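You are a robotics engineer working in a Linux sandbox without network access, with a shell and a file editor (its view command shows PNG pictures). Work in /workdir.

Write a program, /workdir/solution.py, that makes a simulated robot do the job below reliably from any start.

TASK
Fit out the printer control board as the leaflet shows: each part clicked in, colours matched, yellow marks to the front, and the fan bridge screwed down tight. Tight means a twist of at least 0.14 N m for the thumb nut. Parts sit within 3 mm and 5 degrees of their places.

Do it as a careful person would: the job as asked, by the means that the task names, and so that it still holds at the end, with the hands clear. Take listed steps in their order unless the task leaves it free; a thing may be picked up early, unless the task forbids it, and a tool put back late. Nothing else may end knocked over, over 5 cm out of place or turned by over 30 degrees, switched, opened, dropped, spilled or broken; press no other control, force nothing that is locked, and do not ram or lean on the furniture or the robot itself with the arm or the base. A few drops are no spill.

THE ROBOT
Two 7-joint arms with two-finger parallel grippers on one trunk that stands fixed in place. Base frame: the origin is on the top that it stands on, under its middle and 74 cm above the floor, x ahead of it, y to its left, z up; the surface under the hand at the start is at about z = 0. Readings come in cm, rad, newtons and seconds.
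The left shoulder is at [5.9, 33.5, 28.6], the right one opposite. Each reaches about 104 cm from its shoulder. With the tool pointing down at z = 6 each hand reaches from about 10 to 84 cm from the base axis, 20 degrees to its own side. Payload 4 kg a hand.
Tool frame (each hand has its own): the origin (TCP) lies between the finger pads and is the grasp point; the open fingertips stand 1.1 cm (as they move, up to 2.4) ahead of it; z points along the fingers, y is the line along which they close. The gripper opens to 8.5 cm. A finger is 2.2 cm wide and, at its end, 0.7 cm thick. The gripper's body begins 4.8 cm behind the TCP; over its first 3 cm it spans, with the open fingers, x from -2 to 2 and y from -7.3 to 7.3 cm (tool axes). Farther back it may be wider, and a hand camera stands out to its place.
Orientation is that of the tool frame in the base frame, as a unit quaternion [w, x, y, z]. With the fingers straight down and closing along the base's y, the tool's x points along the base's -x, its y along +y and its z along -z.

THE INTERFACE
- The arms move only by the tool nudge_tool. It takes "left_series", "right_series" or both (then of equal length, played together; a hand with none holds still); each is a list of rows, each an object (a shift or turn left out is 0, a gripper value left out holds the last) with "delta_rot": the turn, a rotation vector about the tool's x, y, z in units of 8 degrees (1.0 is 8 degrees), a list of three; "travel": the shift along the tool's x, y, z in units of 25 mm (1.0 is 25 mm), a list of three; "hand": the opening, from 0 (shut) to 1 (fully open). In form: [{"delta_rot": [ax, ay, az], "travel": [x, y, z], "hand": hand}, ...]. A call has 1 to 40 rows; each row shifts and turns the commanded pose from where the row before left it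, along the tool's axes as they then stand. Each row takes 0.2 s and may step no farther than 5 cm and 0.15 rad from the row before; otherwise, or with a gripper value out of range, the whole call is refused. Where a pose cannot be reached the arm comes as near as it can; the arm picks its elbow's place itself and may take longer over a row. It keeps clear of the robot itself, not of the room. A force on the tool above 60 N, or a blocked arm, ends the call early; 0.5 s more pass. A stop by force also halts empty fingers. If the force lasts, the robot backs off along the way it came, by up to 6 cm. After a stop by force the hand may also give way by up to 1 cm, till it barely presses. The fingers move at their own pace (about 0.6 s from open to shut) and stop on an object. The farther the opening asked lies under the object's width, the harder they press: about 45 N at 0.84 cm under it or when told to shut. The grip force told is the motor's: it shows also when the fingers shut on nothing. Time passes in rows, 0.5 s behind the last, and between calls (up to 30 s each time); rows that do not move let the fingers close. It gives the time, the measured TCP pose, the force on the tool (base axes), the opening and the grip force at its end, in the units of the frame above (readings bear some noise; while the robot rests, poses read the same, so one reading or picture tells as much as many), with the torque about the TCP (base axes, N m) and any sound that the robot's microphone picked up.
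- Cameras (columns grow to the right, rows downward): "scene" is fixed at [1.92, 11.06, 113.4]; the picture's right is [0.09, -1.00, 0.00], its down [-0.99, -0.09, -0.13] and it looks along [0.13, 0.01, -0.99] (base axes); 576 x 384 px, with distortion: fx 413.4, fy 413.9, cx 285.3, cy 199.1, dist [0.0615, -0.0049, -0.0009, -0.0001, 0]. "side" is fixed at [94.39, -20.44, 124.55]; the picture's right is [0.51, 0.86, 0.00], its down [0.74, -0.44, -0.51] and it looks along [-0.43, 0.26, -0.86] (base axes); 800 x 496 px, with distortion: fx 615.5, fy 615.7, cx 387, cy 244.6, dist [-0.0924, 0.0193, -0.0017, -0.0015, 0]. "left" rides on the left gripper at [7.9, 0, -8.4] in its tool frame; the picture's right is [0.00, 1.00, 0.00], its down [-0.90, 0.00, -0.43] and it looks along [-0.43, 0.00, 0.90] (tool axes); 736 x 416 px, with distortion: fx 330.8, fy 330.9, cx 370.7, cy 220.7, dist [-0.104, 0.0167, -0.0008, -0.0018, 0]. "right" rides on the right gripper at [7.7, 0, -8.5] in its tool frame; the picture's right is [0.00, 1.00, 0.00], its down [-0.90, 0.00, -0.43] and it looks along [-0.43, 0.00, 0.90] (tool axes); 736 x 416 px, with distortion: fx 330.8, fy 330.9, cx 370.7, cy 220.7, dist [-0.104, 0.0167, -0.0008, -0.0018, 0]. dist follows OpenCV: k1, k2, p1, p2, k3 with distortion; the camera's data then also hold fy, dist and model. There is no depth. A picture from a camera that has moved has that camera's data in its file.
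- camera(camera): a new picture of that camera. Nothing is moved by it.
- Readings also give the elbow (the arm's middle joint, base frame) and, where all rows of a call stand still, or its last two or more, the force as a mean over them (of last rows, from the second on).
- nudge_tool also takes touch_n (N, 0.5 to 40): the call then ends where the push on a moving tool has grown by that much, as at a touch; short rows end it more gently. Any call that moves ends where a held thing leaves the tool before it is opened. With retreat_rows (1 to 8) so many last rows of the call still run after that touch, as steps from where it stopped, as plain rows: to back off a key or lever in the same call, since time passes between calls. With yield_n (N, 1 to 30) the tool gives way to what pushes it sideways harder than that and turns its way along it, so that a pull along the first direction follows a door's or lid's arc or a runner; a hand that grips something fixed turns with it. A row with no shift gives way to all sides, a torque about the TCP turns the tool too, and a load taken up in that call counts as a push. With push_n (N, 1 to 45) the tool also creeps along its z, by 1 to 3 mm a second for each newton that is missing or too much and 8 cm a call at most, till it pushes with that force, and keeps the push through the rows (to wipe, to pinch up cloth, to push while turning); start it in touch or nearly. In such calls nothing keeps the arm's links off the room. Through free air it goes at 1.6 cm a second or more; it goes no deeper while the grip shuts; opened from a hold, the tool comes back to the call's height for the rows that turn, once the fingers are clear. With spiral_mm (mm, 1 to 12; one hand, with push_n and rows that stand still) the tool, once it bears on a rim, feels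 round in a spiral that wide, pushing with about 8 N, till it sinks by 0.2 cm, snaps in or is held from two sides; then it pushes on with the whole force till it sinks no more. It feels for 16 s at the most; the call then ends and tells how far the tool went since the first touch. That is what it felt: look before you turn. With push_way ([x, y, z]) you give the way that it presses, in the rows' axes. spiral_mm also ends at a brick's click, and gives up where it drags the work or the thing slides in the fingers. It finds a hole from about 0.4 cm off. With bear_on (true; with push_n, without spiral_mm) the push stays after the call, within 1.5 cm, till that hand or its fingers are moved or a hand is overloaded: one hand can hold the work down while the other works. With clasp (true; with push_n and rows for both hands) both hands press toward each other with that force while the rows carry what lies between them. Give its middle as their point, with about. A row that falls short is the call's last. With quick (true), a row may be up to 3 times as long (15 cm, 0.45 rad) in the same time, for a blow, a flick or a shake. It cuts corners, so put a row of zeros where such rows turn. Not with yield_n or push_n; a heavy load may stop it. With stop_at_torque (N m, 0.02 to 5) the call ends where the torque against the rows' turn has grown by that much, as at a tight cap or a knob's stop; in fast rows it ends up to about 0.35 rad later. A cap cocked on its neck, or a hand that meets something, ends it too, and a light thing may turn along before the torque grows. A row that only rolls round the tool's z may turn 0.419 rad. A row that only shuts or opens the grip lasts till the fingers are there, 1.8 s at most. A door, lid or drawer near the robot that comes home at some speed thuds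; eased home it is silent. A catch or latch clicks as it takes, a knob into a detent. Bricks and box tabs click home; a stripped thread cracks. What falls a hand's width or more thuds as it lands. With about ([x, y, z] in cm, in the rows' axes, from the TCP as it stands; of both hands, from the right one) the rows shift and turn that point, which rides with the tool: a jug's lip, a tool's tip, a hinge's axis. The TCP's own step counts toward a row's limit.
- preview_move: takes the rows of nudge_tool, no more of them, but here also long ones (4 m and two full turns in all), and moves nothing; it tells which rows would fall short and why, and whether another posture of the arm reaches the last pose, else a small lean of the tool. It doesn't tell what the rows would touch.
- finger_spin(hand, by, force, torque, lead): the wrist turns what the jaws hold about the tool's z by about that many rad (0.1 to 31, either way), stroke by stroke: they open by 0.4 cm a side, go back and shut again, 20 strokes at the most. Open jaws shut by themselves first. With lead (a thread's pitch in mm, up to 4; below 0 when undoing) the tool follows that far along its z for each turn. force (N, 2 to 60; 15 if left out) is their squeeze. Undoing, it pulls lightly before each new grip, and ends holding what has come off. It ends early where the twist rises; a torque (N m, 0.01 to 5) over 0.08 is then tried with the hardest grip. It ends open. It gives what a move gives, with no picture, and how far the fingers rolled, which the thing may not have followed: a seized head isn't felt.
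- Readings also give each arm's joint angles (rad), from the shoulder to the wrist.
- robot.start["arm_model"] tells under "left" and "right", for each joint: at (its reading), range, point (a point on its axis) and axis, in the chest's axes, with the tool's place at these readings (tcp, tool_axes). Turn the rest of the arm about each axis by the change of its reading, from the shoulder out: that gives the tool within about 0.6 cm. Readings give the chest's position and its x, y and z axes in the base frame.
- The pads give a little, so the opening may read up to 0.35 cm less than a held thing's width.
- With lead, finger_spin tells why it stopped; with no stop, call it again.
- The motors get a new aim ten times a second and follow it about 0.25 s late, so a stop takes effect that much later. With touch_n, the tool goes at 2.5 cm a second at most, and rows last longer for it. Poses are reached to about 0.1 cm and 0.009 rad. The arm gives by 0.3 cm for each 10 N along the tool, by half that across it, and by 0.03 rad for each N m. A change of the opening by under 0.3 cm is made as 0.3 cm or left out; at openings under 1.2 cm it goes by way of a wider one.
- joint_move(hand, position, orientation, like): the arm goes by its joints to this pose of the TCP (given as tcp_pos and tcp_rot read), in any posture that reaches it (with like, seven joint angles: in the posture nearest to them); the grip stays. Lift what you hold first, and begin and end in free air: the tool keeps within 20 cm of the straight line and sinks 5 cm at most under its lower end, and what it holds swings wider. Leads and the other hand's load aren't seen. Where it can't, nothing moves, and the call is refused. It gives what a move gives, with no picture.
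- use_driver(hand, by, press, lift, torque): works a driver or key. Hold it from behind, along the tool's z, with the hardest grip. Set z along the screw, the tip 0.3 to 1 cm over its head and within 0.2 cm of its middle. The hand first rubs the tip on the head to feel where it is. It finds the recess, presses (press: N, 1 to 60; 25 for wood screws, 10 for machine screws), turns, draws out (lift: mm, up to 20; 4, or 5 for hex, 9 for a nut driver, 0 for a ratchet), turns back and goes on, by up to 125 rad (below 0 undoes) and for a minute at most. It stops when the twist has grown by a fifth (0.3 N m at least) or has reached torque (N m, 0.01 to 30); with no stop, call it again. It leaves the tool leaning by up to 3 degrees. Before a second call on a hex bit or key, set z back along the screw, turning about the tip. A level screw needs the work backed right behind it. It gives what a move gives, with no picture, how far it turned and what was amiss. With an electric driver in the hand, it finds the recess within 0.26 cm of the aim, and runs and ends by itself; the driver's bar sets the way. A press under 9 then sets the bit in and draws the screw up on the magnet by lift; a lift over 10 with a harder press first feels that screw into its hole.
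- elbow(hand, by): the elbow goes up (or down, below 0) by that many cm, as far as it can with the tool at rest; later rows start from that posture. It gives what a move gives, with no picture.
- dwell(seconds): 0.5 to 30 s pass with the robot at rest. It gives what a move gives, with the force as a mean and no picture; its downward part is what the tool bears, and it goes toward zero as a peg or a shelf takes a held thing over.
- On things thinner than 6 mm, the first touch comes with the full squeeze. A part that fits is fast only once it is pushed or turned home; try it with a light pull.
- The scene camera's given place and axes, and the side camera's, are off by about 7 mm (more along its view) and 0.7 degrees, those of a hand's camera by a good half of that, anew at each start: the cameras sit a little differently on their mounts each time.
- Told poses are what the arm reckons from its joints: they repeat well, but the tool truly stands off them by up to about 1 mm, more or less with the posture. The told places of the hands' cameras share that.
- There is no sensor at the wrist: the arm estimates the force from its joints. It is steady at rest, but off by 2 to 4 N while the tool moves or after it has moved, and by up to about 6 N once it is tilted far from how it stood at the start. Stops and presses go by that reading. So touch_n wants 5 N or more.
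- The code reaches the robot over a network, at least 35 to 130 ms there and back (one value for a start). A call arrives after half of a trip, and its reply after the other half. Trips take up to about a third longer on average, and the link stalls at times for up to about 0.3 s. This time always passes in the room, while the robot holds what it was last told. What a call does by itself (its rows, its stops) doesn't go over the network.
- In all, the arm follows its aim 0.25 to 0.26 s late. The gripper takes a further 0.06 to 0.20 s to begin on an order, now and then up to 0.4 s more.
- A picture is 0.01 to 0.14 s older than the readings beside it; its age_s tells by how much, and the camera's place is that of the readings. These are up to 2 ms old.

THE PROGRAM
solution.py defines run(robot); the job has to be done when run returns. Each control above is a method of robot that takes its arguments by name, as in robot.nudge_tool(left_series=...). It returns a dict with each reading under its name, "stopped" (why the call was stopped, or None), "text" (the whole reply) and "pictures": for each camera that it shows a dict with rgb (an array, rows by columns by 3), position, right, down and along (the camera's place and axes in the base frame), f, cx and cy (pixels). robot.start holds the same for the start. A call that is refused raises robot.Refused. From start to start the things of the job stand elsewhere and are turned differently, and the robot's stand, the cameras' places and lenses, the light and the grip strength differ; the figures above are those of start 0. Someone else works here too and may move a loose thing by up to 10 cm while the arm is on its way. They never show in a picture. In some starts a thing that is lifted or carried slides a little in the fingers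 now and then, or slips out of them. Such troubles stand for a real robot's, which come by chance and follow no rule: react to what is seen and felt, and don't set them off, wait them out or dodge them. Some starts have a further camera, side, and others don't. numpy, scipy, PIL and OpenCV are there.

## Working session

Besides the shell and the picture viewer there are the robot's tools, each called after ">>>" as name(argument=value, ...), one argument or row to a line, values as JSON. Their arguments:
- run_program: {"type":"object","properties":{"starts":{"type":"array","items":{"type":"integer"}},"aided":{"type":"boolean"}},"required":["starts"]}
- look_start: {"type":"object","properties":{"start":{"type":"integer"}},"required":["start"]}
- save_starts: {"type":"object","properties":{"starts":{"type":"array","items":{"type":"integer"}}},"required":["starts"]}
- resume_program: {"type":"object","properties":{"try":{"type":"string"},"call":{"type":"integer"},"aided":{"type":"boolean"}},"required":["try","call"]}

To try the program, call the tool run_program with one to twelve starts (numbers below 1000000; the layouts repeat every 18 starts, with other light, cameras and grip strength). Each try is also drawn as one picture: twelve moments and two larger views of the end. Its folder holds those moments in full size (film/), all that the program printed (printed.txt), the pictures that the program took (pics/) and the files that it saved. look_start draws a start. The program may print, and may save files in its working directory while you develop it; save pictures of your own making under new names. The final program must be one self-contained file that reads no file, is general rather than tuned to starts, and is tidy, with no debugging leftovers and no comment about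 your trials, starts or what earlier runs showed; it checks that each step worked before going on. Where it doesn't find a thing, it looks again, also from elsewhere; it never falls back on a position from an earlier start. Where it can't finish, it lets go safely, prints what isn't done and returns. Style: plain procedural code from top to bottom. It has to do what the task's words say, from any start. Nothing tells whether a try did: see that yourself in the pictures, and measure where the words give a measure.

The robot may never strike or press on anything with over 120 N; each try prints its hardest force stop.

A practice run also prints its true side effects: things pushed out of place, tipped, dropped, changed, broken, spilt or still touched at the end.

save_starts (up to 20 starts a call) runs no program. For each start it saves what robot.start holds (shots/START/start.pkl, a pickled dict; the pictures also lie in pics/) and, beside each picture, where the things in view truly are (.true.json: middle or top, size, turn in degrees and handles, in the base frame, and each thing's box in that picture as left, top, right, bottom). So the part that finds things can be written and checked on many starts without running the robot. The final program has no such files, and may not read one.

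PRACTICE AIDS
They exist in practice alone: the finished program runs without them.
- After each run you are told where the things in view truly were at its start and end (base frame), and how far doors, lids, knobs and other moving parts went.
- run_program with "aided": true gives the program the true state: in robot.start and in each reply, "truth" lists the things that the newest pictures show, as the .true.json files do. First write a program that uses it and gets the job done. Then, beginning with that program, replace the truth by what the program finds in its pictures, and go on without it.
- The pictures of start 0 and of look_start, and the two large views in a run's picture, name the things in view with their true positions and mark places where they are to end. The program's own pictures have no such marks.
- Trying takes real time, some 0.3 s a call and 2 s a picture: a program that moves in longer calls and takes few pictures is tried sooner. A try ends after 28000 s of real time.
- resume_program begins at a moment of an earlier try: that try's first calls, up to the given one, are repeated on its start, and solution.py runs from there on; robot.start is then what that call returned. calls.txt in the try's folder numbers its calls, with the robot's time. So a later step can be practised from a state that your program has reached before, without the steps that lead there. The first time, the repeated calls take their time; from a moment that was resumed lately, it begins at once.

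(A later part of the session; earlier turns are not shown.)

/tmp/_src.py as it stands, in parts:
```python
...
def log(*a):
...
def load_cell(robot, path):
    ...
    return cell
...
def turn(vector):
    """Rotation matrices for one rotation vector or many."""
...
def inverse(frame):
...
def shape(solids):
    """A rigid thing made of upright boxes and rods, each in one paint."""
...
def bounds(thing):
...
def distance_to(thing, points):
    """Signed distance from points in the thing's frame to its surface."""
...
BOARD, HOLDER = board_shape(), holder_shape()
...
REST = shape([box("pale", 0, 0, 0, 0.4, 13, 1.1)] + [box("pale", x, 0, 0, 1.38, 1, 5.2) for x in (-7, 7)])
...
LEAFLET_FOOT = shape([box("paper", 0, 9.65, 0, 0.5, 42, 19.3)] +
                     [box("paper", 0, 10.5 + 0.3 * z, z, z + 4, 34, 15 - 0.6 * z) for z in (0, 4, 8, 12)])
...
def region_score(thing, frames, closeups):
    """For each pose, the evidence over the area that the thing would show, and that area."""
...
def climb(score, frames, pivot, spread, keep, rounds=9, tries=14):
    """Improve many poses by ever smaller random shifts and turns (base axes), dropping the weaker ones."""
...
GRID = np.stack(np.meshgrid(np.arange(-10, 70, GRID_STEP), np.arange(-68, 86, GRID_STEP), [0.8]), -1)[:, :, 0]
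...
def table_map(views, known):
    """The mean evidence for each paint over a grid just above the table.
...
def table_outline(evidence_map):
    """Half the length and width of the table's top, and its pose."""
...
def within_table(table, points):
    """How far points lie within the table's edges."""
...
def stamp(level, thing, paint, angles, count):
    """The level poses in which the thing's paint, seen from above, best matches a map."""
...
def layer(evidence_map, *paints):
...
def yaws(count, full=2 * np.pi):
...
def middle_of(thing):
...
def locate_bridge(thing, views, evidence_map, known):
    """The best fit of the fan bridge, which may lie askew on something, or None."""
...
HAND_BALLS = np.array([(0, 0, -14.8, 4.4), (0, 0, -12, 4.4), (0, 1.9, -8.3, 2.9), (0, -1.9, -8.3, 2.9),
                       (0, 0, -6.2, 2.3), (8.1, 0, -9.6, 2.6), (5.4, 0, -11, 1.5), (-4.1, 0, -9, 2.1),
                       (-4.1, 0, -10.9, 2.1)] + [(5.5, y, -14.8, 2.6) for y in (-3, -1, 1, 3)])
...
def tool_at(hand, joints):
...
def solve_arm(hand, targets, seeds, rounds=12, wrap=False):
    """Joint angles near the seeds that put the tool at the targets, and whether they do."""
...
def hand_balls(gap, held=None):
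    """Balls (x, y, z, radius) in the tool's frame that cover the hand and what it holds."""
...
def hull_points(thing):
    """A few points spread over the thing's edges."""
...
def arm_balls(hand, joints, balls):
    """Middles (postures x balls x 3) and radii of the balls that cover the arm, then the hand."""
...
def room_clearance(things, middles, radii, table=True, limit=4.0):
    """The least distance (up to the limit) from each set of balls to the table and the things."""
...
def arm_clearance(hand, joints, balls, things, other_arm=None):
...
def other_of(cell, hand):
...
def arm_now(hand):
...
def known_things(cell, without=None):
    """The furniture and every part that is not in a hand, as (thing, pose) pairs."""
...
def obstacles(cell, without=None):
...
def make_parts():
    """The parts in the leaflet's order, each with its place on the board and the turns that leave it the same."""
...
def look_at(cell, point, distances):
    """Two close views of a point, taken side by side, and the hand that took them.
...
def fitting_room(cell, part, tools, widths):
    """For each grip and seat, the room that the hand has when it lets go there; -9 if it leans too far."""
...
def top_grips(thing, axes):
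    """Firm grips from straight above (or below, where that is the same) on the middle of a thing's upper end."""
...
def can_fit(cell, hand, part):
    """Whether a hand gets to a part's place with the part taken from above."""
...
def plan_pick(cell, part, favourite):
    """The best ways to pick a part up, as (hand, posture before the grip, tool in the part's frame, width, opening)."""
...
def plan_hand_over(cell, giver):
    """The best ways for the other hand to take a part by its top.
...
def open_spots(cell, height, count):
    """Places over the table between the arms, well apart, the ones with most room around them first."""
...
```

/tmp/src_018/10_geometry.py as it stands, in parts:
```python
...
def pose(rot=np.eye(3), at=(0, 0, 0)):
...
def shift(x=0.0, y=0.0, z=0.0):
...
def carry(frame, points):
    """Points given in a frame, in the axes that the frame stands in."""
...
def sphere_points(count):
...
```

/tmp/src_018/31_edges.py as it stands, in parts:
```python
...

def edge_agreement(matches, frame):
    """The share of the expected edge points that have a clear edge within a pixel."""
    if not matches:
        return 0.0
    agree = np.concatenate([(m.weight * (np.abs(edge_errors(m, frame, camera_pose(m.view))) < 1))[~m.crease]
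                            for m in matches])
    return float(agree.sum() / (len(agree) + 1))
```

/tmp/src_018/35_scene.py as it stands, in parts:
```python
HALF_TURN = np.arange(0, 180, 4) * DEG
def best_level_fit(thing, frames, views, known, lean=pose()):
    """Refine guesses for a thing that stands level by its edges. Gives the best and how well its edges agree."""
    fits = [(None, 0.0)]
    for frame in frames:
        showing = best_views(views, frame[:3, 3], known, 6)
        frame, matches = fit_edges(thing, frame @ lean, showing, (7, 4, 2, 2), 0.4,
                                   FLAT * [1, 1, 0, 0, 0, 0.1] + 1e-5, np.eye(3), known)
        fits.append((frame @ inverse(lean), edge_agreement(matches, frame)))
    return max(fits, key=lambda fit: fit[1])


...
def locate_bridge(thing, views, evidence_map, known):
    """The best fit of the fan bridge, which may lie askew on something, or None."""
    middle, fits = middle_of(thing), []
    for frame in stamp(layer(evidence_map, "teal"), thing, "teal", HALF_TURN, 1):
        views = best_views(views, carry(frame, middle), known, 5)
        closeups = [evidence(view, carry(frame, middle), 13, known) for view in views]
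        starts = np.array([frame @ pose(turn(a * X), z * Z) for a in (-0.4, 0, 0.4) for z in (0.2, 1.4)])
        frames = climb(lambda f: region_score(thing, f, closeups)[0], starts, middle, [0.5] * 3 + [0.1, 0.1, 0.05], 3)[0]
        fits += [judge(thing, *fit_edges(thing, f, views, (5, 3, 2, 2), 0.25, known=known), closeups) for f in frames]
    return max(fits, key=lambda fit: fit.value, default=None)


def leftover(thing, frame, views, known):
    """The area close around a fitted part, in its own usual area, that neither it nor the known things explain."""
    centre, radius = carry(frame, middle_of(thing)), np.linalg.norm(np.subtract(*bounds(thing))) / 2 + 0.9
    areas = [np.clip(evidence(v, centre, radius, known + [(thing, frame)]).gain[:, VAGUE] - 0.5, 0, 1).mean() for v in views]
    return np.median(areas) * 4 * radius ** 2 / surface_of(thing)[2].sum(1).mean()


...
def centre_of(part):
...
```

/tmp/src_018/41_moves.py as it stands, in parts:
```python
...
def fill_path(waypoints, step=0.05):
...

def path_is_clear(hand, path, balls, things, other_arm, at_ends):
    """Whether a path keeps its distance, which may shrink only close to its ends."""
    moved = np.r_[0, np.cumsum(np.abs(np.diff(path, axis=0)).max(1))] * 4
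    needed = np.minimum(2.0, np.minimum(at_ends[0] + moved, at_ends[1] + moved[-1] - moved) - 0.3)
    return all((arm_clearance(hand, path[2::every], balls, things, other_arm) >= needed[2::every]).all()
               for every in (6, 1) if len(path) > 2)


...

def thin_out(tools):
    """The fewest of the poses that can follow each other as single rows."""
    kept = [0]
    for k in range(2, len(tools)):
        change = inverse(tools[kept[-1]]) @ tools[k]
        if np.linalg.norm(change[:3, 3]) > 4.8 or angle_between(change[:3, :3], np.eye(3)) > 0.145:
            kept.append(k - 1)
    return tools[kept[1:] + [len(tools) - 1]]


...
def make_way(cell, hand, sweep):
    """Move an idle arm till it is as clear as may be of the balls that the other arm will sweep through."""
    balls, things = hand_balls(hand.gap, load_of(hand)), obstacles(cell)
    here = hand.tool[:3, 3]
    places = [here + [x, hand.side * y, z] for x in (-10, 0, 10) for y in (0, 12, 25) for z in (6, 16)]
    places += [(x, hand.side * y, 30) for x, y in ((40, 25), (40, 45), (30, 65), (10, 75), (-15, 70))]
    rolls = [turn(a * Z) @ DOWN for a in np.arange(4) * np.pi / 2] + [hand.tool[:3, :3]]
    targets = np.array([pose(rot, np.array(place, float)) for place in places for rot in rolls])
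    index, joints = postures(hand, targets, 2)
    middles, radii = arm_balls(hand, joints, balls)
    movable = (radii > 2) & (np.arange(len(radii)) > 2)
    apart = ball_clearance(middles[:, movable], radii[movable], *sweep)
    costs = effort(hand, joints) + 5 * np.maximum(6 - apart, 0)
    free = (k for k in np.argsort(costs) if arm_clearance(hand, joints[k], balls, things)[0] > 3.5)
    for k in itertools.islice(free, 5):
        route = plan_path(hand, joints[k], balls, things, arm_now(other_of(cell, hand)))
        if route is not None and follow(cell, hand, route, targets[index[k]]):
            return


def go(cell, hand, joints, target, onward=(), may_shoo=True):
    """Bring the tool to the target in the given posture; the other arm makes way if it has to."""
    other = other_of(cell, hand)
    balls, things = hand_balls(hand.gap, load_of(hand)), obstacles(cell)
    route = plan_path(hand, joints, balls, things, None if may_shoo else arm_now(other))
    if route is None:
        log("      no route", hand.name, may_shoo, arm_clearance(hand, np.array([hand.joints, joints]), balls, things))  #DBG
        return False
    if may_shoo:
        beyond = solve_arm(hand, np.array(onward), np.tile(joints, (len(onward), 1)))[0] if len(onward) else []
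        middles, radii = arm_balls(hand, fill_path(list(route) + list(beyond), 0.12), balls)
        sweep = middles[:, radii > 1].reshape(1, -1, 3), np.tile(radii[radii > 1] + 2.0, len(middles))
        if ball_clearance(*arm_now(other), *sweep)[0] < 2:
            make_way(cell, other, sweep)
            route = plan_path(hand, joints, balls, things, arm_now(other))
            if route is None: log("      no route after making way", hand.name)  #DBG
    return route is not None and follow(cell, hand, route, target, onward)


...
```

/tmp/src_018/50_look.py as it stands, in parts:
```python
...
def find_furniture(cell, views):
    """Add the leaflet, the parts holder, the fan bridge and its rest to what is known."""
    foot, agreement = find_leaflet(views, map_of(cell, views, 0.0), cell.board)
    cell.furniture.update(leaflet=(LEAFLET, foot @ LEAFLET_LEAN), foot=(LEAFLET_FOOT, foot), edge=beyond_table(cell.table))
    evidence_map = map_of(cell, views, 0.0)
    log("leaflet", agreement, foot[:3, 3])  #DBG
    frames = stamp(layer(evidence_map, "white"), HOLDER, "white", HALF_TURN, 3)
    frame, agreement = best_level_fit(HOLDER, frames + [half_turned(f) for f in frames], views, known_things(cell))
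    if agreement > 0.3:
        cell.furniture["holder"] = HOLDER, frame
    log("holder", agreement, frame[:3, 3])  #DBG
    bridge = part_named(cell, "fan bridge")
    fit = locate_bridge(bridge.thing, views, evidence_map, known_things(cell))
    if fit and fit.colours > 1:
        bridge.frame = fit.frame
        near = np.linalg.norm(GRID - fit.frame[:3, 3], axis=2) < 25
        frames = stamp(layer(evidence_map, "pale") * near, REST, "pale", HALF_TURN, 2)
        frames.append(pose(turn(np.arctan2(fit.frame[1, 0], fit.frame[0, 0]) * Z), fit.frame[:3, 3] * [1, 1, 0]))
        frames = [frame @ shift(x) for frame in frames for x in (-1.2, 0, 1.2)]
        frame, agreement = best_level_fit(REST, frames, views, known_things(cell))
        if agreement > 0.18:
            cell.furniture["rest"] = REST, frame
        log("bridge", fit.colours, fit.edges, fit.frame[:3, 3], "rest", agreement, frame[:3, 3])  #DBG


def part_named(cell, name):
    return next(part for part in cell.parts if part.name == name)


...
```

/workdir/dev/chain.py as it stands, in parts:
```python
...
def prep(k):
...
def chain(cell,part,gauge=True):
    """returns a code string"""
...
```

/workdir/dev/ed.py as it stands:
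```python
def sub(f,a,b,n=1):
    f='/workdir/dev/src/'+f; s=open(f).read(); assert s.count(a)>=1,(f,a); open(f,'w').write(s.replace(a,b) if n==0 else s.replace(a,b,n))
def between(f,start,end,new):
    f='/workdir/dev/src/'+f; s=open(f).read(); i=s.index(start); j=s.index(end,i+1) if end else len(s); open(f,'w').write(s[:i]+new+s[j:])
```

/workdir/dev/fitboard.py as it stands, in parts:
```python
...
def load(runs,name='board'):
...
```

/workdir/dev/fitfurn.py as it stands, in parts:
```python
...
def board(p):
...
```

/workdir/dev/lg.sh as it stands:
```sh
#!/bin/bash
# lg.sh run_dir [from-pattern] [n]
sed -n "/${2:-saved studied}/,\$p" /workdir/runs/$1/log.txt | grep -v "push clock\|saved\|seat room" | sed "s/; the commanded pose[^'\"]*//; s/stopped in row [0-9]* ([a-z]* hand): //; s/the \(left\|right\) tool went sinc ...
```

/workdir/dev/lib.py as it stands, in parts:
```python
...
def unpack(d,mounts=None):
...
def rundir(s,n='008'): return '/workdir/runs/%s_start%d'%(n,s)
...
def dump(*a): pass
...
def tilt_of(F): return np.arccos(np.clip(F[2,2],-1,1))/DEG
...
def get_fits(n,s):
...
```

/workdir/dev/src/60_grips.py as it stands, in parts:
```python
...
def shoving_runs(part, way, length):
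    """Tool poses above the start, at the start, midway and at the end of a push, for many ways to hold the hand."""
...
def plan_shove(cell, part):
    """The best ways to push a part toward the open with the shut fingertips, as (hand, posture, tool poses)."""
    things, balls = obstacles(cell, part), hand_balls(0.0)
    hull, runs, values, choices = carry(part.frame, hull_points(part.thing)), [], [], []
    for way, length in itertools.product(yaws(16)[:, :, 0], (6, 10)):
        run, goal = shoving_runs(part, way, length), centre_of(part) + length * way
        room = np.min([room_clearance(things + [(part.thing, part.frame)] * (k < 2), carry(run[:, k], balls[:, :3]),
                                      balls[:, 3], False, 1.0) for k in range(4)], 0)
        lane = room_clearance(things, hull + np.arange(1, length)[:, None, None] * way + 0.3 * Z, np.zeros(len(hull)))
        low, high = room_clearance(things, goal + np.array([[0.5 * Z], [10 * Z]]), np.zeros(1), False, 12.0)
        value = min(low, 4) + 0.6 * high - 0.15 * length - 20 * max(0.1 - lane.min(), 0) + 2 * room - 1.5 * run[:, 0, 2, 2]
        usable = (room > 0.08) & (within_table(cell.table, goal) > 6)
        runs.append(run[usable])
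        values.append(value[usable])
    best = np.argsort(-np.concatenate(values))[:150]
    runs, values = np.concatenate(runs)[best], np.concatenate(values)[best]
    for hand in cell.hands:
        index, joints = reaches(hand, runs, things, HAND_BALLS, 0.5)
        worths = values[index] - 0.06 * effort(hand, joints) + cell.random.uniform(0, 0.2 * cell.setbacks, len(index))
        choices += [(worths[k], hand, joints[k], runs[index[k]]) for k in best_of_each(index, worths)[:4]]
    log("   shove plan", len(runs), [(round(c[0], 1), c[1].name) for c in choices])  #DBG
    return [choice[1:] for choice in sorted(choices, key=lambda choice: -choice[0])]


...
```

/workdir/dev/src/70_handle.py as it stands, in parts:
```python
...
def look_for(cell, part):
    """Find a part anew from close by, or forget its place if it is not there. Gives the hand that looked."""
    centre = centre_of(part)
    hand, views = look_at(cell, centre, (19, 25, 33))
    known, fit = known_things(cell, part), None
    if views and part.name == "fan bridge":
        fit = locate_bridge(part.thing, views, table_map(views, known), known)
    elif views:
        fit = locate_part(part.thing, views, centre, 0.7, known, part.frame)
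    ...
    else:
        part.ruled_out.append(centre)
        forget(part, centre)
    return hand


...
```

```bash
cd /workdir/dev; export OMP_NUM_THREADS=1; cat t_util.py | head -30; cat > /tmp/q.py <<'EOF'
import sys; sys.path.insert(0,'/workdir/dev')
from lib import *
import lib
cell=load_cell(None,rundir(111,'018')+'/after_6.pkl')
for h in cell.hands: print(h.name,h.tool[:3,3],h.tool[:3,2],h.joints, arm_clearance(h,h.joints,hand_balls(h.gap),obstacles(cell),arm_now(other_of(cell,h))))
def follow(cell,hand,route,target,onward=()):
    print('follow',hand.name,len(route),target[:3,3],route[-1]); hand.joints=route[-1]; hand.tool=target; return True
lib.follow=follow
pp=lib.plan_path
def plan_path(hand,goal,balls,things,other):
    r=pp(hand,goal,balls,things,other); print('  plan',hand.name,other is not None,r is not None,arm_clearance(hand,np.array([hand.joints,goal]),balls,things,other)); return r
lib.plan_path=plan_path
lib.take_view=lambda *a: None
cell.setbacks=0
look_at(cell,np.array([22.71,-16.11,0.21]),(19,25,33))
EOF
python3 /tmp/q.py | head -60
```

```text
def patch(cell):
    for p,q in zip(cell.parts,make_parts()):
        for k,v in vars(q).items():
            if k in ('thing','turns') or not hasattr(p,k): setattr(p,k,v)
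    if not hasattr(cell,'clicks'): cell.clicks=0
def nut_truth(cell,hand):
    take_view(cell,hand)
    return [(t['centre'],t['yaw'],t['tilt']) for t in cell.truth if 'nut' in t['name'] and t['centre'][2]>4]
left [ 34.36 -26.91   9.44] [ 0.745 -0.426 -0.513] [1.712 0.958 0.398 1.785 1.861 0.55  0.353] [0.263]
right [34.34  1.16  9.18] [-0.006 -0.    -1.   ] [-1.871 -0.682 -2.459  1.803 -0.557  0.862  1.251] [0.263]
  plan right False True [3.069 4.   ]
  plan left True False [0.263 4.   ]
  plan left True False [0.263 4.   ]
  plan left True False [0.263 4.   ]
  plan left True False [0.263 4.   ]
  plan left True False [0.263 4.   ]
  plan right True False [ 0.263 -1.396]
      no route after making way right
  plan right False True [3.069 4.   ]
  plan left True False [0.263 4.   ]
  plan left True False [0.263 4.   ]
  plan left True False [0.263 4.   ]
  plan left True False [0.263 4.   ]
  plan left True False [0.263 4.   ]
  plan right True False [ 0.263 -0.447]
      no route after making way right
  plan right False True [3.069 4.   ]
  plan left True False [0.263 4.   ]
  plan left True False [0.263 4.   ]
  plan left True False [0.263 4.   ]
  plan left True False [0.263 4.   ]
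  plan left True False [0.263 4.   ]
  plan right True False [ 0.263 -3.591]
      no route after making way right
  plan right False True [3.069 3.386]
  plan left True False [0.263 4.   ]
  plan left True False [0.263 4.   ]
  plan left True False [0.263 4.   ]
  plan left True False [0.263 4.   ]
  plan left True False [0.263 4.   ]
  plan right True False [ 0.263 -3.753]
      no route after making way right
  plan right False True [3.069 4.   ]
  plan left True False [0.263 4.   ]
  plan left True False [0.263 4.   ]
  plan left True False [0.263 4.   ]
  plan left True False [0.263 4.   ]
  plan left True False [0.263 4.   ]
  plan right True False [ 0.263 -1.989]
      no route after making way right
  plan right False True [3.069 4.   ]
  plan left True False [0.263 4.   ]
  plan left True False [0.263 4.   ]
  plan left True False [0.263 4.   ]
  plan left True False [0.263 4.   ]
  plan left True False [0.263 4.   ]
  plan right True False [ 0.263 -2.038]
      no route after making way right
  plan right False True [3.069 4.   ]
  plan left True False [0.263 4.   ]
  plan left True False [0.263 4.   ]
  plan left True False [0.263 4.   ]
  plan left True False [0.263 4.   ]
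  plan left True False [0.263 4.   ]
  plan right True False [ 0.263 -3.718]
      no route after making way right
  plan right False True [3.069 4.   ]
  plan left True False [0.263 4.   ]
```

```bash
cd /workdir/dev; export OMP_NUM_THREADS=1; cat src/10_geometry.py | sed -n '1,200p' | grep -n "^def \|^[A-Z]"; cat > /tmp/e.py <<'EOF'
from ed import *
f='41_moves.py'
between(f,'def path_is_clear(','def thin_out(','''def path_is_clear(hand, path, balls, things, other_arm, at_ends, margin):
    """Whether a path keeps its distance, which may shrink only close to its ends."""
    moved = np.r_[0, np.cumsum(np.abs(np.diff(path, axis=0)).max(1))] * 2 * margin
    needed = np.minimum(margin, np.minimum(at_ends[0] + moved, at_ends[1] + moved[-1] - moved) - 0.3)
    return all((arm_clearance(hand, path[2::every], balls, things, other_arm) >= needed[2::every]).all()
               for every in (6, 1) if len(path) > 2)


def way_out(hand, joints, balls, things, other_arm):
    """Postures that lead step by step from a tight one to where there is more room."""
    steps = [joints]
    for length in (2, 3, 5, 7):
        tools = pose(at=length * sphere_points(30)) @ tool_at(hand, steps[-1])
        moved, reached = solve_arm(hand, tools, np.tile(steps[-1], (len(tools), 1)), 7)
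        room = arm_clearance(hand, moved, balls, things, other_arm) + 0.1 * tools[:, 2, 3]
        if reached.any():
            steps.append(moved[reached][room[reached].argmax()])
    return steps[1:]


def plan_path(hand, goal, balls, things, other_arm):
    """Waypoints in joint space from the present posture to the goal, or None."""
    ends = np.array([hand.joints, goal])
    tools, at_ends = tool_at(hand, ends), arm_clearance(hand, ends, balls, things, other_arm)
    if at_ends[1] < 0:
        return None
    stages, random = [[[], []]], np.random.default_rng(1)
    for back, up in ((0, 6), (5, 5), (4, 14), (6, 26)):
        raised = pose(at=up * Z) @ tools @ shift(z=-back)
        joints, reached = solve_arm(hand, raised, ends)
        stages.append([[joints[k]] if reached[k] else stages[-1][k] for k in (0, 1)])
    for margin in (2.0, 1.0):
        routes = [a[0] + b[1] for a, b in itertools.product(stages, stages)]
        for _ in range(40):
            stage = stages[random.integers(len(stages))]
            middle = ends.mean(0) * [1, 0.5, 1, 0.8, 1, 1, 1] + random.normal(0, 0.45, 7)
            routes.append(stage[0] + [np.clip(middle, hand.limits[0] + 0.2, hand.limits[1] - 0.2)] + stage[1])
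        routes = {np.array(route).tobytes(): np.array([ends[0]] + route + [goal]) for route in routes}
        for route in sorted(routes.values(), key=lambda r: np.linalg.norm(np.diff(r, axis=0), axis=1).sum()):
            if path_is_clear(hand, fill_path(route), balls, things, other_arm, at_ends, margin):
                return route
        out, into = (way_out(hand, end, balls, things, other_arm) for end in ends)
        stages = [[out, into[::-1]]] + [[out, stage[1]] for stage in stages[:2]] + [[s[0], into[::-1]] for s in stages[:2]]
    return None


''')
sub(f,'''    """Move an idle arm till it is as clear as may be of the balls that the other arm will sweep through."""''','''    """Move an idle arm as clear as may be of the balls that the other arm will sweep through; whether it can move."""''')
sub(f,'''follow(cell, hand, route, targets[index[k]]):
            return
''','''follow(cell, hand, route, targets[index[k]]):
            return True
    return False
''')
sub(f,'''            make_way(cell, other, sweep)
''','''            if not make_way(cell, other, sweep) and make_way(cell, hand, arm_now(other)):
                make_way(cell, other, sweep)
''')
f='70_handle.py'
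sub(f,'''    else:
        part.ruled_out.append(centre)
''','''    else:
        part.ruled_out += [centre] if views else []
''')
f='60_grips.py'
between(f,'''        run, goal = shoving_runs(part, way, length)''','''        runs.append(run[usable])''','''        goal, steps = centre_of(part) + length * way, pose(at=np.outer(np.arange(1, length + 1), way))
        lane = room_clearance(things, carry(steps, hull + 0.2 * Z), np.zeros(len(hull))).min()
        if lane < 0.1 or within_table(cell.table, goal) < 6:
            continue
        run = shoving_runs(part, way, length)
        room = np.min([room_clearance(things + [(part.thing, part.frame)] * (k < 2), carry(run[:, k], balls[:, :3]),
                                      balls[:, 3], False, 1.0) for k in range(4)] +
                      [room_clearance(things, carry(step @ run[:, 1], tips[:, :3]), tips[:, 3], False, 1.0)
                       for step in steps], 0)
        low, high = room_clearance(things, goal + np.array([[0.5 * Z], [10 * Z]]), np.zeros(1), False, 12.0)
        value = min(low, 4) + 0.6 * high - 0.15 * length + 2 * room - 1.5 * run[:, 0, 2, 2]
        usable = room > 0.1
''')
sub(f,'''    hull, runs, values, choices = carry(part.frame, hull_points(part.thing)), [], [], []
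    for way, length in itertools.product(yaws(16)[:, :, 0], (6, 10)):''','''    tips, hull = balls[balls[:, 2] > 0], carry(part.frame, hull_points(part.thing))
    runs, values, choices = [np.zeros((0, 4, 4, 4))], [np.zeros(0)], []
    for way, length in itertools.product(yaws(16)[:, :, 0], (3, 6, 10)):''')
f='31_edges.py'
sub(f,'''def edge_agreement(matches, frame):
    """The share of the expected edge points that have a clear edge within a pixel."""''','''def edge_agreement(matches, frame, doubt=1):
    """The share of the expected edge points that have a clear edge within a pixel; doubt counts as so many more."""''')
sub(f,'(len(agree) + 1))','(len(agree) + doubt))')
f='35_scene.py'
sub(f,'edge_agreement(matches, frame)))\n    return max(fits','edge_agreement(matches, frame, 150)))\n    log("      level fits", [(f[0][:2, 3].round().tolist(), round(f[1], 2)) for f in fits[1:]])  #DBG\n    return max(fits')
EOF
PYTHONPATH=. python3 /tmp/e.py; python3 /tmp/q.py | head -30
```

```text
5:X, Y, Z = np.eye(3)
6:DEG = np.pi / 180
7:DOWN = np.diag([-1.0, 1.0, -1.0])
10:def unit(v):
14:def turn(vector):
20:def turn_vector(rot):
24:def angle_between(a, b):
28:def pose(rot=np.eye(3), at=(0, 0, 0)):
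35:def shift(x=0.0, y=0.0, z=0.0):
39:def twist(six):
43:def inverse(frame):
48:def carry(frame, points):
55:def sphere_points(count):
61:def box(paint, x, y, low, high, width, depth):
65:def rod(paint, x, y, low, high, diameter):
69:def shape(solids):
76:def is_ring(thing):
80:def is_reversible(thing):
85:def bounds(thing):
89:def cast(thing, origin, rays):
111:def distance_to(thing, points):
122:def cell_middles(half, step):
left [ 34.36 -26.91   9.44] [ 0.745 -0.426 -0.513] [1.712 0.958 0.398 1.785 1.861 0.55  0.353] [0.263]
right [34.34  1.16  9.18] [-0.006 -0.    -1.   ] [-1.871 -0.682 -2.459  1.803 -0.557  0.862  1.251] [0.263]
  plan right False True [3.069 4.   ]
  plan left True False [0.263 4.   ]
  plan left True False [0.263 4.   ]
  plan left True False [0.263 4.   ]
  plan left True False [0.263 4.   ]
  plan left True False [0.263 4.   ]
  plan right True True [0.263 4.   ]
follow right 2 [ 34.34 -10.84  15.18] [-1.898 -0.454 -2.269  2.    -0.449  0.894  1.444]
  plan left True False [0.505 4.   ]
  plan left True False [0.505 4.   ]
  plan left True False [0.505 4.   ]
  plan left True False [0.505 4.   ]
  plan left True False [0.505 4.   ]
  plan right True False [ 4.    -1.396]
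      no route after making way right
  plan right False True [4. 4.]
  plan left True False [0.505 4.   ]
  plan left True False [0.505 4.   ]
  plan left True False [0.505 4.   ]
  plan left True False [0.505 4.   ]
  plan left True False [0.505 4.   ]
  plan right True True [4. 4.]
follow right 2 [ 34.34 -10.84  21.18] [-1.817 -0.356 -2.193  1.898 -0.334  1.06   1.336]
  plan left True False [0.505 4.   ]
  plan left True False [0.505 4.   ]
  plan left True False [0.505 4.   ]
  plan left True False [0.505 4.   ]
  plan left True False [0.505 4.   ]
```

```bash
cd /workdir/dev; export OMP_NUM_THREADS=1; cat > /tmp/q2.py <<'EOF'
import sys; sys.path.insert(0,'/workdir/dev')
from lib import *
import lib
cell=load_cell(None,rundir(111,'018')+'/after_6.pkl')
h=cell.hands[0]; balls=hand_balls(h.gap); things=obstacles(cell)
def why(j):
    m,r=arm_balls(h,j,balls)
    o=[(round(room_clearance([t],m[:,2:],r[2:],False)[0],1),k) for k,t in enumerate(things)]
    k=min(o)[1]; d=distance_to(things[k][0],carry(inverse(things[k][1]),m[0]))-r
    return min(o),bounds(things[k][0]),things[k][1][:3,3],d[2:].argmin()+2,m[0,d[2:].argmin()+2],arm_clearance(h,j,balls,[])
print(why(h.joints)); print(list(cell.furniture))
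for j in way_out(h,h.joints,balls,things,None): print(j,tool_at(h,j)[0,:3,3],arm_clearance(h,j,balls,things))
EOF
python3 /tmp/q2.py; W=170 ./lg.sh 018_start111 "==== red fuse" 22
```

```text
((np.float64(0.5), 1), (array([-3.25, -2.  ,  0.  ]), array([  3.25,   2.  , 130.  ])), array([0., 0., 9.]), np.int64(8), array([ 1.713, -1.288, 52.567]), array([4.]))
['trunk', 'mast', 'board', 'leaflet', 'foot', 'edge', 'holder', 'rest']
[1.676 0.947 0.406 1.782 1.906 0.529 0.343] [ 36.329 -26.802  10.06 ] [1.811]
[1.621 0.933 0.416 1.771 1.971 0.497 0.331] [ 39.185 -26.611  10.96 ] [3.79]
[1.641 0.823 0.465 1.808 1.906 0.446 0.449] [ 39.649 -25.418  15.793] [4.]
[1.685 0.679 0.557 1.829 1.716 0.371 0.718] [ 40.298 -23.747  22.56 ] [4.]
[2641] ==== red fuse
[2645] looked left 2 [ 21.15 -12.57 0.21] tilt 86.68 colours 4.37 edges 0.88
[2645] pick plan left value 4.33 hold 0.28 bite 0.25 direct 0.00 pass 2.09 w 1.85 2.95 lean 0.00 jaw [1. 0. 0.] way [ 0. -1. -0.06] 8
[2652] before grip [ 0.06 -0.02 0. ] 4.12 0.75
[2659] grip left 1.84 for 1.85
[2662] in hand [-0.08 0. -0. ] [ 0.01 0.14 -0.01] colours 3.33 edges 0.31 [4.49 3.75]
[2662] hand-over plan bite [0.43 0.43 0.55] w [0.51 0.51 1.91] [5.21 5.21 4.5 ] 25 [ 40.05 -30.19 6.45] tip z [0. 0. 0.85] jaw [ 0. -1. 0.]
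[2672] offered [ 0.05 -0.02 -0.06] [ 0.72 0.15 -0.03] colours 1.81 edges 0.85 [3.78 3.08]
[2679] grip right 0.51 for 0.51
[2682] in hand [ 0.05 -0.01 0. ] [ 0. -0.17 -0.02] colours 1.26 edges 0.86 [3.25 2.53]
[2682] no route after making way right
[2682] no route after making way right
[2692] board seen [ 0.05 0.06 -0. ] [-0. -0. 0.12] 0.59
[2697] push 8 {} sank 0.40 [ 1.1 -1.7 7.4]
[2697] gauge -0.04 at [-7.2 0.5 0.64]
[2702] push 7 {} sank 0.41 [1.3 0.3 5.6]
[2719] reply {'went': [-0.13, 0.03, -0.43]}
[2719] push 13 {'spiral_mm': 2.5} sank 0.43 [ 2.4 -5. 8.3]
[2721] push 13 {} sank 0.01 [ 0.2 -5.8 12.4]
[2722] push 19 {} sank 0.08 [ 0.5 -7.2 16.8]
[2724] reply {'heard': 'snap'}
[2724] push 26 {} sank 0.90 [ 0.7 -4.2 19. ]
```

```bash
cd /workdir/dev; export OMP_NUM_THREADS=1; cat > /tmp/e.py <<'EOF'
from ed import *
f='41_moves.py'
sub(f,'''            if not make_way(cell, other, sweep) and make_way(cell, hand, arm_now(other)):
                make_way(cell, other, sweep)
''','''            if not make_way(cell, other, sweep) and make_way(cell, hand, way_home(other)):
                make_way(cell, other, sweep)
''')
sub(f,'''def go(cell, hand, joints''','''def way_home(hand):
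    """Balls that cover about the space through which an arm gets back to its own side."""
    middles, radii = arm_balls(hand, hand.joints, HAND_BALLS)
    return np.concatenate([middles + hand.side * y * Y for y in range(0, 50, 10)], 1), np.tile(radii, 5)


def go(cell, hand, joints''')
EOF
PYTHONPATH=. python3 /tmp/e.py; time python3 /tmp/q.py | head -30
```

```text
left [ 34.36 -26.91   9.44] [ 0.745 -0.426 -0.513] [1.712 0.958 0.398 1.785 1.861 0.55  0.353] [0.263]
right [34.34  1.16  9.18] [-0.006 -0.    -1.   ] [-1.871 -0.682 -2.459  1.803 -0.557  0.862  1.251] [0.263]
  plan right False True [3.069 4.   ]
  plan left True False [0.263 4.   ]
  plan left True False [0.263 4.   ]
  plan left True False [0.263 4.   ]
  plan left True False [0.263 4.   ]
  plan left True False [0.263 4.   ]
  plan right True True [0.263 4.   ]
follow right 2 [ 44.34 -10.84  25.18] [-2.093 -0.484 -2.263  1.566 -0.385  1.273  1.458]
  plan left True False [0.505 4.   ]
  plan left True False [0.505 4.   ]
  plan left True False [0.505 4.   ]
  plan left True False [0.505 4.   ]
  plan left True False [0.505 4.   ]
  plan right True False [ 4.    -1.396]
      no route after making way right
  plan right False True [4. 4.]
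  plan left True False [0.505 4.   ]
  plan left True False [0.505 4.   ]
  plan left True False [0.505 4.   ]
  plan left True False [0.505 4.   ]
  plan left True False [0.505 4.   ]
  plan right True True [4. 4.]
follow right 2 [ 44.34 -10.84  31.18] [-2.088 -0.438 -2.242  1.427 -0.342  1.439  1.415]
  plan left True True [0.505 4.   ]
follow left 8 [40. 45. 30.] [-0.143  0.14   0.232  1.733 -0.034  1.272  0.383]
  plan right True True [4. 4.]
follow right 2 [ 25.392 -10.61    8.542] [-1.932 -0.62  -2.316  2.115 -0.684  0.971  0.075]
  plan right False True [4. 4.]
real	0m16.977s
user	0m16.668s
sys	0m0.288s
```

```bash
cd /workdir/dev; export OMP_NUM_THREADS=1; cat > /tmp/e.py <<'EOF'
from ed import *
f='50_look.py'
between(f,'''        near = np.linalg.norm(GRID - fit.frame''','''def part_named''','''        frame = find_rest(views, evidence_map, fit.frame, known_things(cell))
        if frame is not None:
            cell.furniture["rest"] = REST, frame
        log("bridge", fit.colours, fit.edges, fit.frame[:3, 3])  #DBG


''')
f='35_scene.py'
sub(f,'''def leftover(''','''def find_rest(views, evidence_map, bridge, known):
    """The pose of the bridge's wooden rest: under the bridge if that lies level and raised, else near it; or None."""
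    frames = [pose(turn(np.arctan2(bridge[1, 0], bridge[0, 0]) * Z), bridge[:3, 3] * [1, 1, 0])]
    under = bridge[2, 2] > 0.998 and abs(bridge[2, 3] - bounds(REST)[1][2]) < 0.25
    if not under:
        near = np.linalg.norm(GRID - bridge[:3, 3], axis=2) < 25
        frames += stamp(layer(evidence_map, "pale") * near, REST, "pale", HALF_TURN, 2)
    frame, agreement = best_level_fit(REST, [f @ shift(x) for f in frames for x in (-1.2, 0, 1.2)], views, known)
    log("rest", under, agreement, frame[:3, 3])  #DBG
    return frame if agreement > 0.15 else frames[0] if under else None


def leftover(''')
sub(f,'''        starts = np.array([frame @ pose(turn(a * X), z * Z) for a in (-0.4, 0, 0.4) for z in (0.2, 1.4)])
        frames = climb(lambda f: region_score(thing, f, closeups)[0], starts, middle, [0.5] * 3 + [0.1, 0.1, 0.05], 3)[0]
''','''        starts = np.array([frame @ pose(turn(a * X), z * Z) for a in (-0.4, 0, 0.4) for z in (0.2, 1.4)])
        frames = climb(lambda f: region_score(thing, f, closeups)[0], starts, middle, [0.5] * 3 + [0.1, 0.1, 0.05], 3)[0]
        frames = np.r_[frames, frames[:1] @ pose(turn(np.pi * X), 0.4 * Z)]
''')
EOF
PYTHONPATH=. python3 /tmp/e.py
cat >> lib.py <<'EOF'
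def load_study(s,n):
    cell=load_cell(None,rundir(s,n)+'/studied.pkl'); V=[]
    with open(rundir(s,n)+'/dump.pkl','rb') as f:
        while True:
            try: nm,c,d=pickle.load(f)
            except EOFError: break
            if nm=='view':
                if d.get('tag') not in ('survey','board'): break
                V.append(unpack(d,{h.name:h.mount for h in cell.hands}))
    return cell,V
EOF
cat > furn2.py <<'EOF'
from lib import *
import lib
L=[]; lib.log=lambda *a: L.append(a)
TR=pickle.load(open('truth.pkl','rb'))
for arg in sys.argv[1:]:
    n,s=arg.split(':'); s=int(s); t0=time.time(); L.clear()
    cell,V=load_study(s,n); T=TR[s%18]
    views=[v for v in V if v.tag=='survey'][:10]
    cell.parts=make_parts()
    cell.furniture={k:v for k,v in cell.furniture.items() if k in('trunk','mast')}
    cell.table=table_outline(table_map(views,known_things(cell)))
    cell.furniture['board']=BOARD,cell.board
    find_furniture(cell,views)
    f=[]
    for k,key in (('holder','holder'),('rest','bridge rest')):
        t=[t for t in T if key in t['name']]
        f.append('%s %s'%(k,'none' if k not in cell.furniture else '%.1f'%np.linalg.norm(cell.furniture[k][1][:2,3]-t[0]['centre'][:2]) if t else cell.furniture[k][1][:2,3].round(1)))
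    b=part_named(cell,'fan bridge'); tb=[t for t in T if 'fan bridge' in t['name']][0]
    print(arg,s%18,f,'bridge',None if b.frame is None else (np.linalg.norm(centre_of(b)-tb['centre']).round(1),round(tilt_of(b.frame)),tb['tilt']),[[x[1] for x in a[1]] for a in L if 'level' in a[0]][1:],flush=True)
EOF
(python3 furn2.py 018:101 018:102 018:103 018:104 018:105 018:106 017:99 > /tmp/f1.txt 2>&1 &) ; python3 furn2.py 018:107 018:109 018:110 018:111 018:112 018:114 017:100; sleep 5; cat /tmp/f1.txt
```

```text
018:107 17 ['holder [21.3 -9. ]', 'rest [33.2 -9. ]'] bridge (np.float64(0.2), 2, 2) [[0.53, 0.09, 0.19, 0.68, 0.25, 0.16], [0.02, 0.01, 0.03, 0.21, 0.19, 0.1, 0.32, 0.4, 0.32]]
018:109 1 ['holder [21.4 -9. ]', 'rest 0.0'] bridge (np.float64(0.1), 0, 0) [[0.58, 0.05, 0.0, 0.75, 0.06, 0.0], [0.03, 0.11, 0.04]]
018:110 2 ['holder 0.1', 'rest 0.1'] bridge (np.float64(0.1), 1, 0) [[0.47, 0.06, 0.18, 0.64, 0.03, 0.17], [0.04, 0.13, 0.03]]
018:111 3 ['holder 0.1', 'rest 0.1'] bridge (np.float64(0.1), 2, 2) [[0.49, 0.22, 0.41, 0.65, 0.24, 0.41], [0.06, 0.09, 0.02, 0.31, 0.45, 0.27, 0.05, 0.12, 0.11]]
018:112 4 ['holder 0.2', 'rest 0.2'] bridge (np.float64(0.2), 0, 0) [[0.47, 0.0, 0.0, 0.65, 0.0, 0.01], [0.03, 0.16, 0.04]]
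018:114 6 ['holder 0.0', 'rest 0.1'] bridge (np.float64(0.0), 0, 0) [[0.49, 0.06, 0.12, 0.67, 0.04, 0.16], [0.04, 0.05, 0.01, 0.63, 0.49, 0.38, 0.2, 0.19, 0.03]]
017:100 10 ['holder 0.1', 'rest 0.1'] bridge (np.float64(0.2), 7, 8) [[0.48, 0.09, 0.03, 0.63, 0.1, 0.03], [0.0, 0.0, 0.0, 0.47, 0.58, 0.58, 0.03, 0.02, 0.03]]
018:101 11 ['holder 0.0', 'rest 0.1'] bridge (np.float64(0.1), 0, 0) [[0.53, 0.21, 0.34, 0.7, 0.2, 0.34], [0.0, 0.06, 0.02]]
018:102 12 ['holder [25.4 -8.5]', 'rest 0.2'] bridge (np.float64(0.2), 10, 10) [[0.41, 0.0, 0.0, 0.58, 0.0, 0.0], [0.03, 0.02, 0.02, 0.47, 0.52, 0.51, 0.18, 0.17, 0.03]]
018:103 13 ['holder [17.2 -7.3]', 'rest [33.3 -9. ]'] bridge (np.float64(0.0), 5, 5) [[0.53, 0.06, 0.0, 0.69, 0.06, 0.0], [0.1, 0.06, 0.04, 0.58, 0.44, 0.44, 0.18, 0.18, 0.03]]
018:104 14 ['holder [12.3 -3.9]', 'rest [ 20.8 -12.4]'] bridge (np.float64(0.2), 0, 0) [[0.35, 0.33, 0.0, 0.5, 0.23, 0.01], [0.04, 0.14, 0.03]]
018:105 15 ['holder [ 29.9 -30.7]', 'rest [ 49.3 -31.7]'] bridge (np.float64(0.1), 2, 1) [[0.6, 0.25, 0.34, 0.72, 0.25, 0.35], [0.05, 0.02, 0.0, 0.28, 0.4, 0.24, 0.09, 0.09, 0.07]]
018:106 16 ['holder [ 26.9 -10. ]', 'rest [49.4 -9.1]'] bridge (np.float64(0.1), 1, 0) [[0.4, 0.0, 0.01, 0.52, 0.0, 0.01], [0.0, 0.0, 0.0]]
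017:99 9 ['holder 0.0', 'rest 0.1'] bridge (np.float64(0.1), 21, 22) [[0.51, 0.15, 0.19, 0.66, 0.32, 0.24], [0.01, 0.03, 0.02, 0.53, 0.61, 0.5, 0.03, 0.21, 0.04]]
```

```bash
cd /workdir/dev; export OMP_NUM_THREADS=1; cat > /tmp/e.py <<'EOF'
from ed import *
f='50_look.py'
sub(f,'''    frames = stamp(layer(evidence_map, "white"), HOLDER, "white", HALF_TURN, 3)
''','''    off_leaflet = distance_to(LEAFLET_FOOT, carry(inverse(foot), GRID.reshape(-1, 3))).reshape(GRID.shape[:2]) > 3
    frames = stamp(layer(evidence_map, "white") * off_leaflet, HOLDER, "white", HALF_TURN, 3)
''')
EOF
PYTHONPATH=. python3 /tmp/e.py; (python3 furn2.py 018:104 018:111 018:101 > /tmp/f1.txt 2>&1 &); cat > /tmp/q.py <<'EOF'
import sys; sys.path.insert(0,'/workdir/dev')
from lib import *
import lib
J=lib.judge
def judge(*a):
    r=J(*a); print('   ',round(tilt_of(r.frame)),r.frame[:3,3],'%.2f %.2f %.2f'%(r.colours,r.edges,r.value)); return r
lib.judge=judge
for s in (111,102,105,109):
    cell=load_cell(None,rundir(s,'018')+'/after_11.pkl')
    for f in get_fits('018',s):
        if f.name=='fan bridge' and f.what=='looked':
            known=known_things(cell,part_named(cell,'fan bridge'))
            r=locate_bridge(f.thing,f.views,table_map(f.views,known),known); print(s,f.t,tilt_of(r.frame),f.true['tilt'],carry(r.frame,middle_of(f.thing))-f.true['centre'])
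EOF
python3 /tmp/q.py; cat /tmp/f1.txt
```

```text
    19 [ 59.975 -46.822   0.529] 2.68 0.23 3.03
    18 [ 60.308 -46.989   0.504] 2.75 0.26 3.15
    24 [ 59.819 -46.974  -0.981] 2.36 0.18 2.63
    160 [ 60.219 -47.16    0.663] 2.73 0.43 3.38
111 3559.4 159.74689537646123 177 [-0.196 -0.132 -0.997]
    3 [ 60.437 -46.86    1.335] 2.14 0.37 2.70
    3 [ 60.437 -46.86    1.334] 2.14 0.37 2.70
    21 [ 60.372 -46.938   0.811] 2.18 0.29 2.62
    177 [ 60.441 -46.881   1.739] 2.52 0.78 3.70
111 3569.7 176.9859694782166 177 [-0.068 -0.045  0.036]
    10 [ 40.656 -19.323   0.827] 2.58 0.91 3.94
    10 [ 40.656 -19.323   0.827] 2.58 0.91 3.94
    10 [ 40.656 -19.323   0.827] 2.58 0.91 3.94
    170 [ 40.663 -19.393   1.23 ] 0.99 0.68 2.01
102 2794.1 10.140353461514378 10 [-0.047  0.053 -0.081]
    1 [34.145 19.178  5.013] 4.14 0.79 5.33
    4 [34.003 19.154  4.88 ] 4.20 0.54 5.00
    1 [34.142 19.18   5.009] 4.15 0.77 5.30
    179 [34.136 19.167  5.418] 1.60 0.58 2.47
102 2834.2 0.5450137530932705 0 [0.039 0.178 0.017]
    1 [ 58.992 -29.602   0.276] 2.62 0.76 3.75
    1 [ 58.992 -29.601   0.277] 2.62 0.76 3.75
    4 [ 59.01  -29.671   0.295] 2.63 0.66 3.62
    178 [ 59.011 -29.6     0.71 ] 0.92 0.52 1.70
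105 3154.4 1.3045478504329784 1 [-0.093  0.102 -0.02 ]
    0 [ 34.607 -11.888   1.345] 3.01 0.84 4.27
    0 [ 34.607 -11.888   1.345] 3.01 0.84 4.27
    0 [ 34.607 -11.888   1.345] 3.01 0.84 4.27
    179 [ 34.629 -11.892   1.761] 1.23 0.71 2.30
109 3223.9 0.4283761896319572 0 [ 0.012  0.113 -0.052]
018:104 14 ['holder [12.3 -3.9]', 'rest [ 20.8 -12.4]'] bridge (np.float64(0.2), 0, 0) [[0.35, 0.0, 0.0, 0.5, 0.01, 0.0], [0.04, 0.14, 0.03]]
```

```bash
cd /workdir/dev; export OMP_NUM_THREADS=1; W=170 ./lg.sh 018_start101 "==== right thumb" 22; cat > /tmp/q.py <<'EOF'
import sys; sys.path.insert(0,'/workdir/dev')
from chain import *
import lib
cell=prep(11)
for p in cell.parts[:-1]: p.frame=cell.board@p.place; p.fitted=True
p=cell.parts[-1]; print(p.frame[:3,3],tilt_of(p.frame),(cell.board@p.place)[:3,3],cell.board[:3,:3])
lib.log=print
print([can_fit(cell,h,p) for h in cell.hands])
g=top_grips(p.thing,[X]); print(np.c_[g.bite,g.hold,g.width,fitting_room(cell,p,g.tools,g.width).max(1)][::3])
print(chain(cell,p))
EOF
python3 /tmp/q.py
```

```text
[3446] ==== right thumb nut
[3451] looked right 2 [ 21.28 -20.78 0.66] tilt 0.65 colours 3.01 edges 0.50
[3451] pick plan left value 8.07 hold 0.83 bite 0.91 direct 5.00 pass 0.00 w 2.15 3.25 lean 0.65 jaw [-0.71 -0.71 0. ] way [ 0. 0. -1.] 8
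[3462] before grip [ 0.08 0. -0. ] 3.06 0.42
[3467] grip left 2.16 for 2.15
[3469] in hand [-0.09 -0.01 -0.01] [-0.03 0.11 -0. ] colours 3.00 edges 0.55 [4.52 3.91]
[3472] board seen [ 0.04 0.07 -0. ] [ 0. -0. -0.12] 0.32
[3477] reply {'stopped': "the force on the tool changed by as much as was asked's line, as far along as the tool got"}
[3485] reply {'stopped': 'it sank and bears again, or is held from two sides', 'went': [-0.03, 0.04, -0.04]}
[3486] push 8 {'spiral_mm': 3} sank 0.04 [ 2.3 -1.9 0.5]
[3486] sunk to [-0.12 -0.04 0.57] of 0.95
[3490] grip left 2.04 for 2.15
[3549] reply {'fingers rolled': 12.566, 'strokes': 6}
[3606] reply {'fingers rolled': 12.566, 'strokes': 6}
[3662] reply {'stopped': 'the twist at the wrist rose to the torque asked for', 'fingers rolled': 11.449, 'strokes': 6}
[3673] reply {'stopped': 'the twist at the wrist rose to the torque asked for', 'fingers rolled': 0.035, 'strokes': 2}
[3679] END ['purple stepper driver', 'red stepper driver', 'blue stepper driver', 'white stepper driver']
[3679] cpu 762.78
[ 51.504 -32.25    1.304] 179.7718820920385 [ 39.039 -15.135   5.409] [[-0.  1.  0.]
 [-1. -0. -0.]
 [-0. -0.  1.]]
[True, True]
[[ 0.25   0.401  2.149  0.4  ]
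 [ 0.43   0.567  2.149  0.4  ]
 [ 0.61   0.655  2.149  0.4  ]
 [ 0.79   0.768  2.149  0.4  ]
 [ 0.97   0.802  2.149  0.306]
 [ 1.15   0.802  2.149  0.126]
 [ 1.33   0.802  2.149 -0.054]
 [ 0.25   0.401  2.149  0.4  ]
 [ 0.43   0.567  2.149  0.4  ]
 [ 0.61   0.655  2.149  0.4  ]
 [ 0.79   0.768  2.149  0.4  ]
 [ 0.97   0.802  2.149  0.306]
 [ 1.15   0.802  2.149  0.126]
 [ 1.33   0.802  2.149 -0.054]
 [ 0.25   0.401  2.149  0.4  ]
 [ 0.43   0.567  2.149  0.4  ]
 [ 0.61   0.655  2.149  0.4  ]
 [ 0.79   0.768  2.149  0.4  ]
 [ 0.97   0.802  2.149  0.306]
 [ 1.15   0.802  2.149  0.126]
 [ 1.33   0.802  2.149 -0.054]
 [ 0.25   0.401  2.149  0.4  ]
 [ 0.43   0.567  2.149  0.4  ]
 [ 0.61   0.655  2.149  0.4  ]
 [ 0.79   0.768  2.149  0.4  ]
 [ 0.97   0.802  2.149  0.306]
 [ 1.15   0.802  2.149  0.126]
 [ 1.33   0.802  2.149 -0.054]]
   pick plan right value 5.108839385727911 hold 0.41428932673958774 bite 0.30907467975147596 direct -0.0 pass 2.4322497610991265 w 1.1588974 2.258897399902344 lean 0.1388692676606537 jaw [0. 1. 0.] way [ 0.003 -0.     1.   ] 8
   hand-over plan bite [0.67 0.67] w [2.149 2.149] [4.565 4.565] 0
   pick plan left value 4.84723072224306 hold 0.41428932673958774 bite 0.30928997845223277 direct -0.0 pass 2.433001723607532 w 1.1588974 2.258897399902344 lean 0.18097848108164996 jaw [1. 0. 0.] way [ 0.    -0.002  1.   ] 8
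   hand-over plan bite [0.67 0.67] w [2.149 2.149] [4.566 4.566] 0
   pick plan left value 5.174506375828456 hold 0.41428932673958774 bite 0.30907467646796677 direct -0.0 pass 2.4322497509667347 w 1.1588974 2.258897399902344 lean 0.13886847716630626 jaw [0. 1. 0.] way [ 0.003 -0.     1.   ] 8
   hand-over plan bite [0.67 0.67] w [2.149 2.149] [4.565 4.565] 0
rDlDlDL
```

```bash
cd /workdir/dev; export OMP_NUM_THREADS=1; W=170 ./lg.sh 018_start101 "==== left thumb" 12; cat > /tmp/q.py <<'EOF'
import sys; sys.path.insert(0,'/workdir/dev')
from chain import *
import lib
cell=prep(11)
for p in cell.parts[:-1]: p.frame=cell.board@p.place; p.fitted=True
p=cell.parts[-1]
hand,posture,tool,width,opening=plan_pick(cell,p,None)[0]
hand.held,p.in_hand,hand.gap=p,inverse(tool),width-0.1
R=lib.reaches
def reaches(hand,poses,things,balls,least=0):
    r=R(hand,poses,things,balls,least); print(hand.name,poses.shape,len(r[0]),len(np.unique(r[0]))); return r
lib.reaches=reaches
B=lib.ball_clearance
lib.log=print
print(open_spots(cell,0.,6)); print([np.r_[bounds(t)] for t,_ in cell.clutter])
plan_hand_over(cell,hand)
EOF
python3 /tmp/q.py
```

```text
[3213] ==== left thumb nut
[3219] looked right 2 [ 51.35 -32.59 0.66] tilt 0.65 colours 3.00 edges 0.40
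[3219] pick plan right value 8.88 hold 0.80 bite 0.91 direct 4.99 pass 0.00 w 2.15 3.25 lean 0.65 jaw [1. 0. 0.] way [-0. -0. -1.] 8
[3226] before grip [-0.03 0.01 -0. ] 3.00 0.23
[3233] grip right 2.04 for 2.15
[3236] in hand [-0. 0. -0.] [-0. 0.03 0. ] colours 1.70 edges 0.39 [2.98 2.09]
[3240] board seen [ 0.04 -0.01 -0. ] [ 0. -0. 0.04] 0.65
[3246] reply {'stopped': "the force on the tool changed by as much as was asked's line, as far along as the tool got"}
[3256] reply {'stopped': 'it sank and bears again, or is held from two sides', 'went': [-0.02, -0.04, -0.09]}
[3257] push 8 {'spiral_mm': 3} sank 0.11 [-1.5 -0.7 1.1]
[3257] sunk to [-0.02 -0.07 0.48] of 0.95
[3260] grip right 2.04 for 2.15
[[ 23.  10.   0.]
 [ 35.  16.   0.]
 [ 44.  25.   0.]
 [ 32.  28.   0.]
 [ 23.  -2.   0.]
 [ 32. -23.   0.]]
[array([31.75, 47.25,  0.  , 37.75, 51.75,  6.8 ]), array([40.75, 47.25,  0.  , 45.25, 51.75,  6.8 ]), array([31.75, 54.75,  0.  , 37.75, 60.75,  6.8 ]), array([40.75, 54.75,  0.  , 46.75, 60.75,  6.8 ]), array([-2.75, 60.75,  0.  , 16.75, 83.25, 29.3 ]), array([19.75, 62.25,  0.  , 24.25, 83.25, 15.8 ]), array([33.25, 65.25,  0.  , 43.75, 83.25, 29.3 ])]
left (32, 3, 4, 4) 128 32
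right (90, 2, 4, 4) 34 11
left (11, 2, 4, 4) 0 0
right (90, 2, 4, 4) 64 20
left (20, 2, 4, 4) 0 0
right (90, 2, 4, 4) 34 11
left (11, 2, 4, 4) 0 0
right (90, 2, 4, 4) 64 20
left (20, 2, 4, 4) 0 0
   hand-over plan bite [0.67 0.67] w [2.149 2.149] [4.565 4.565] 0
```

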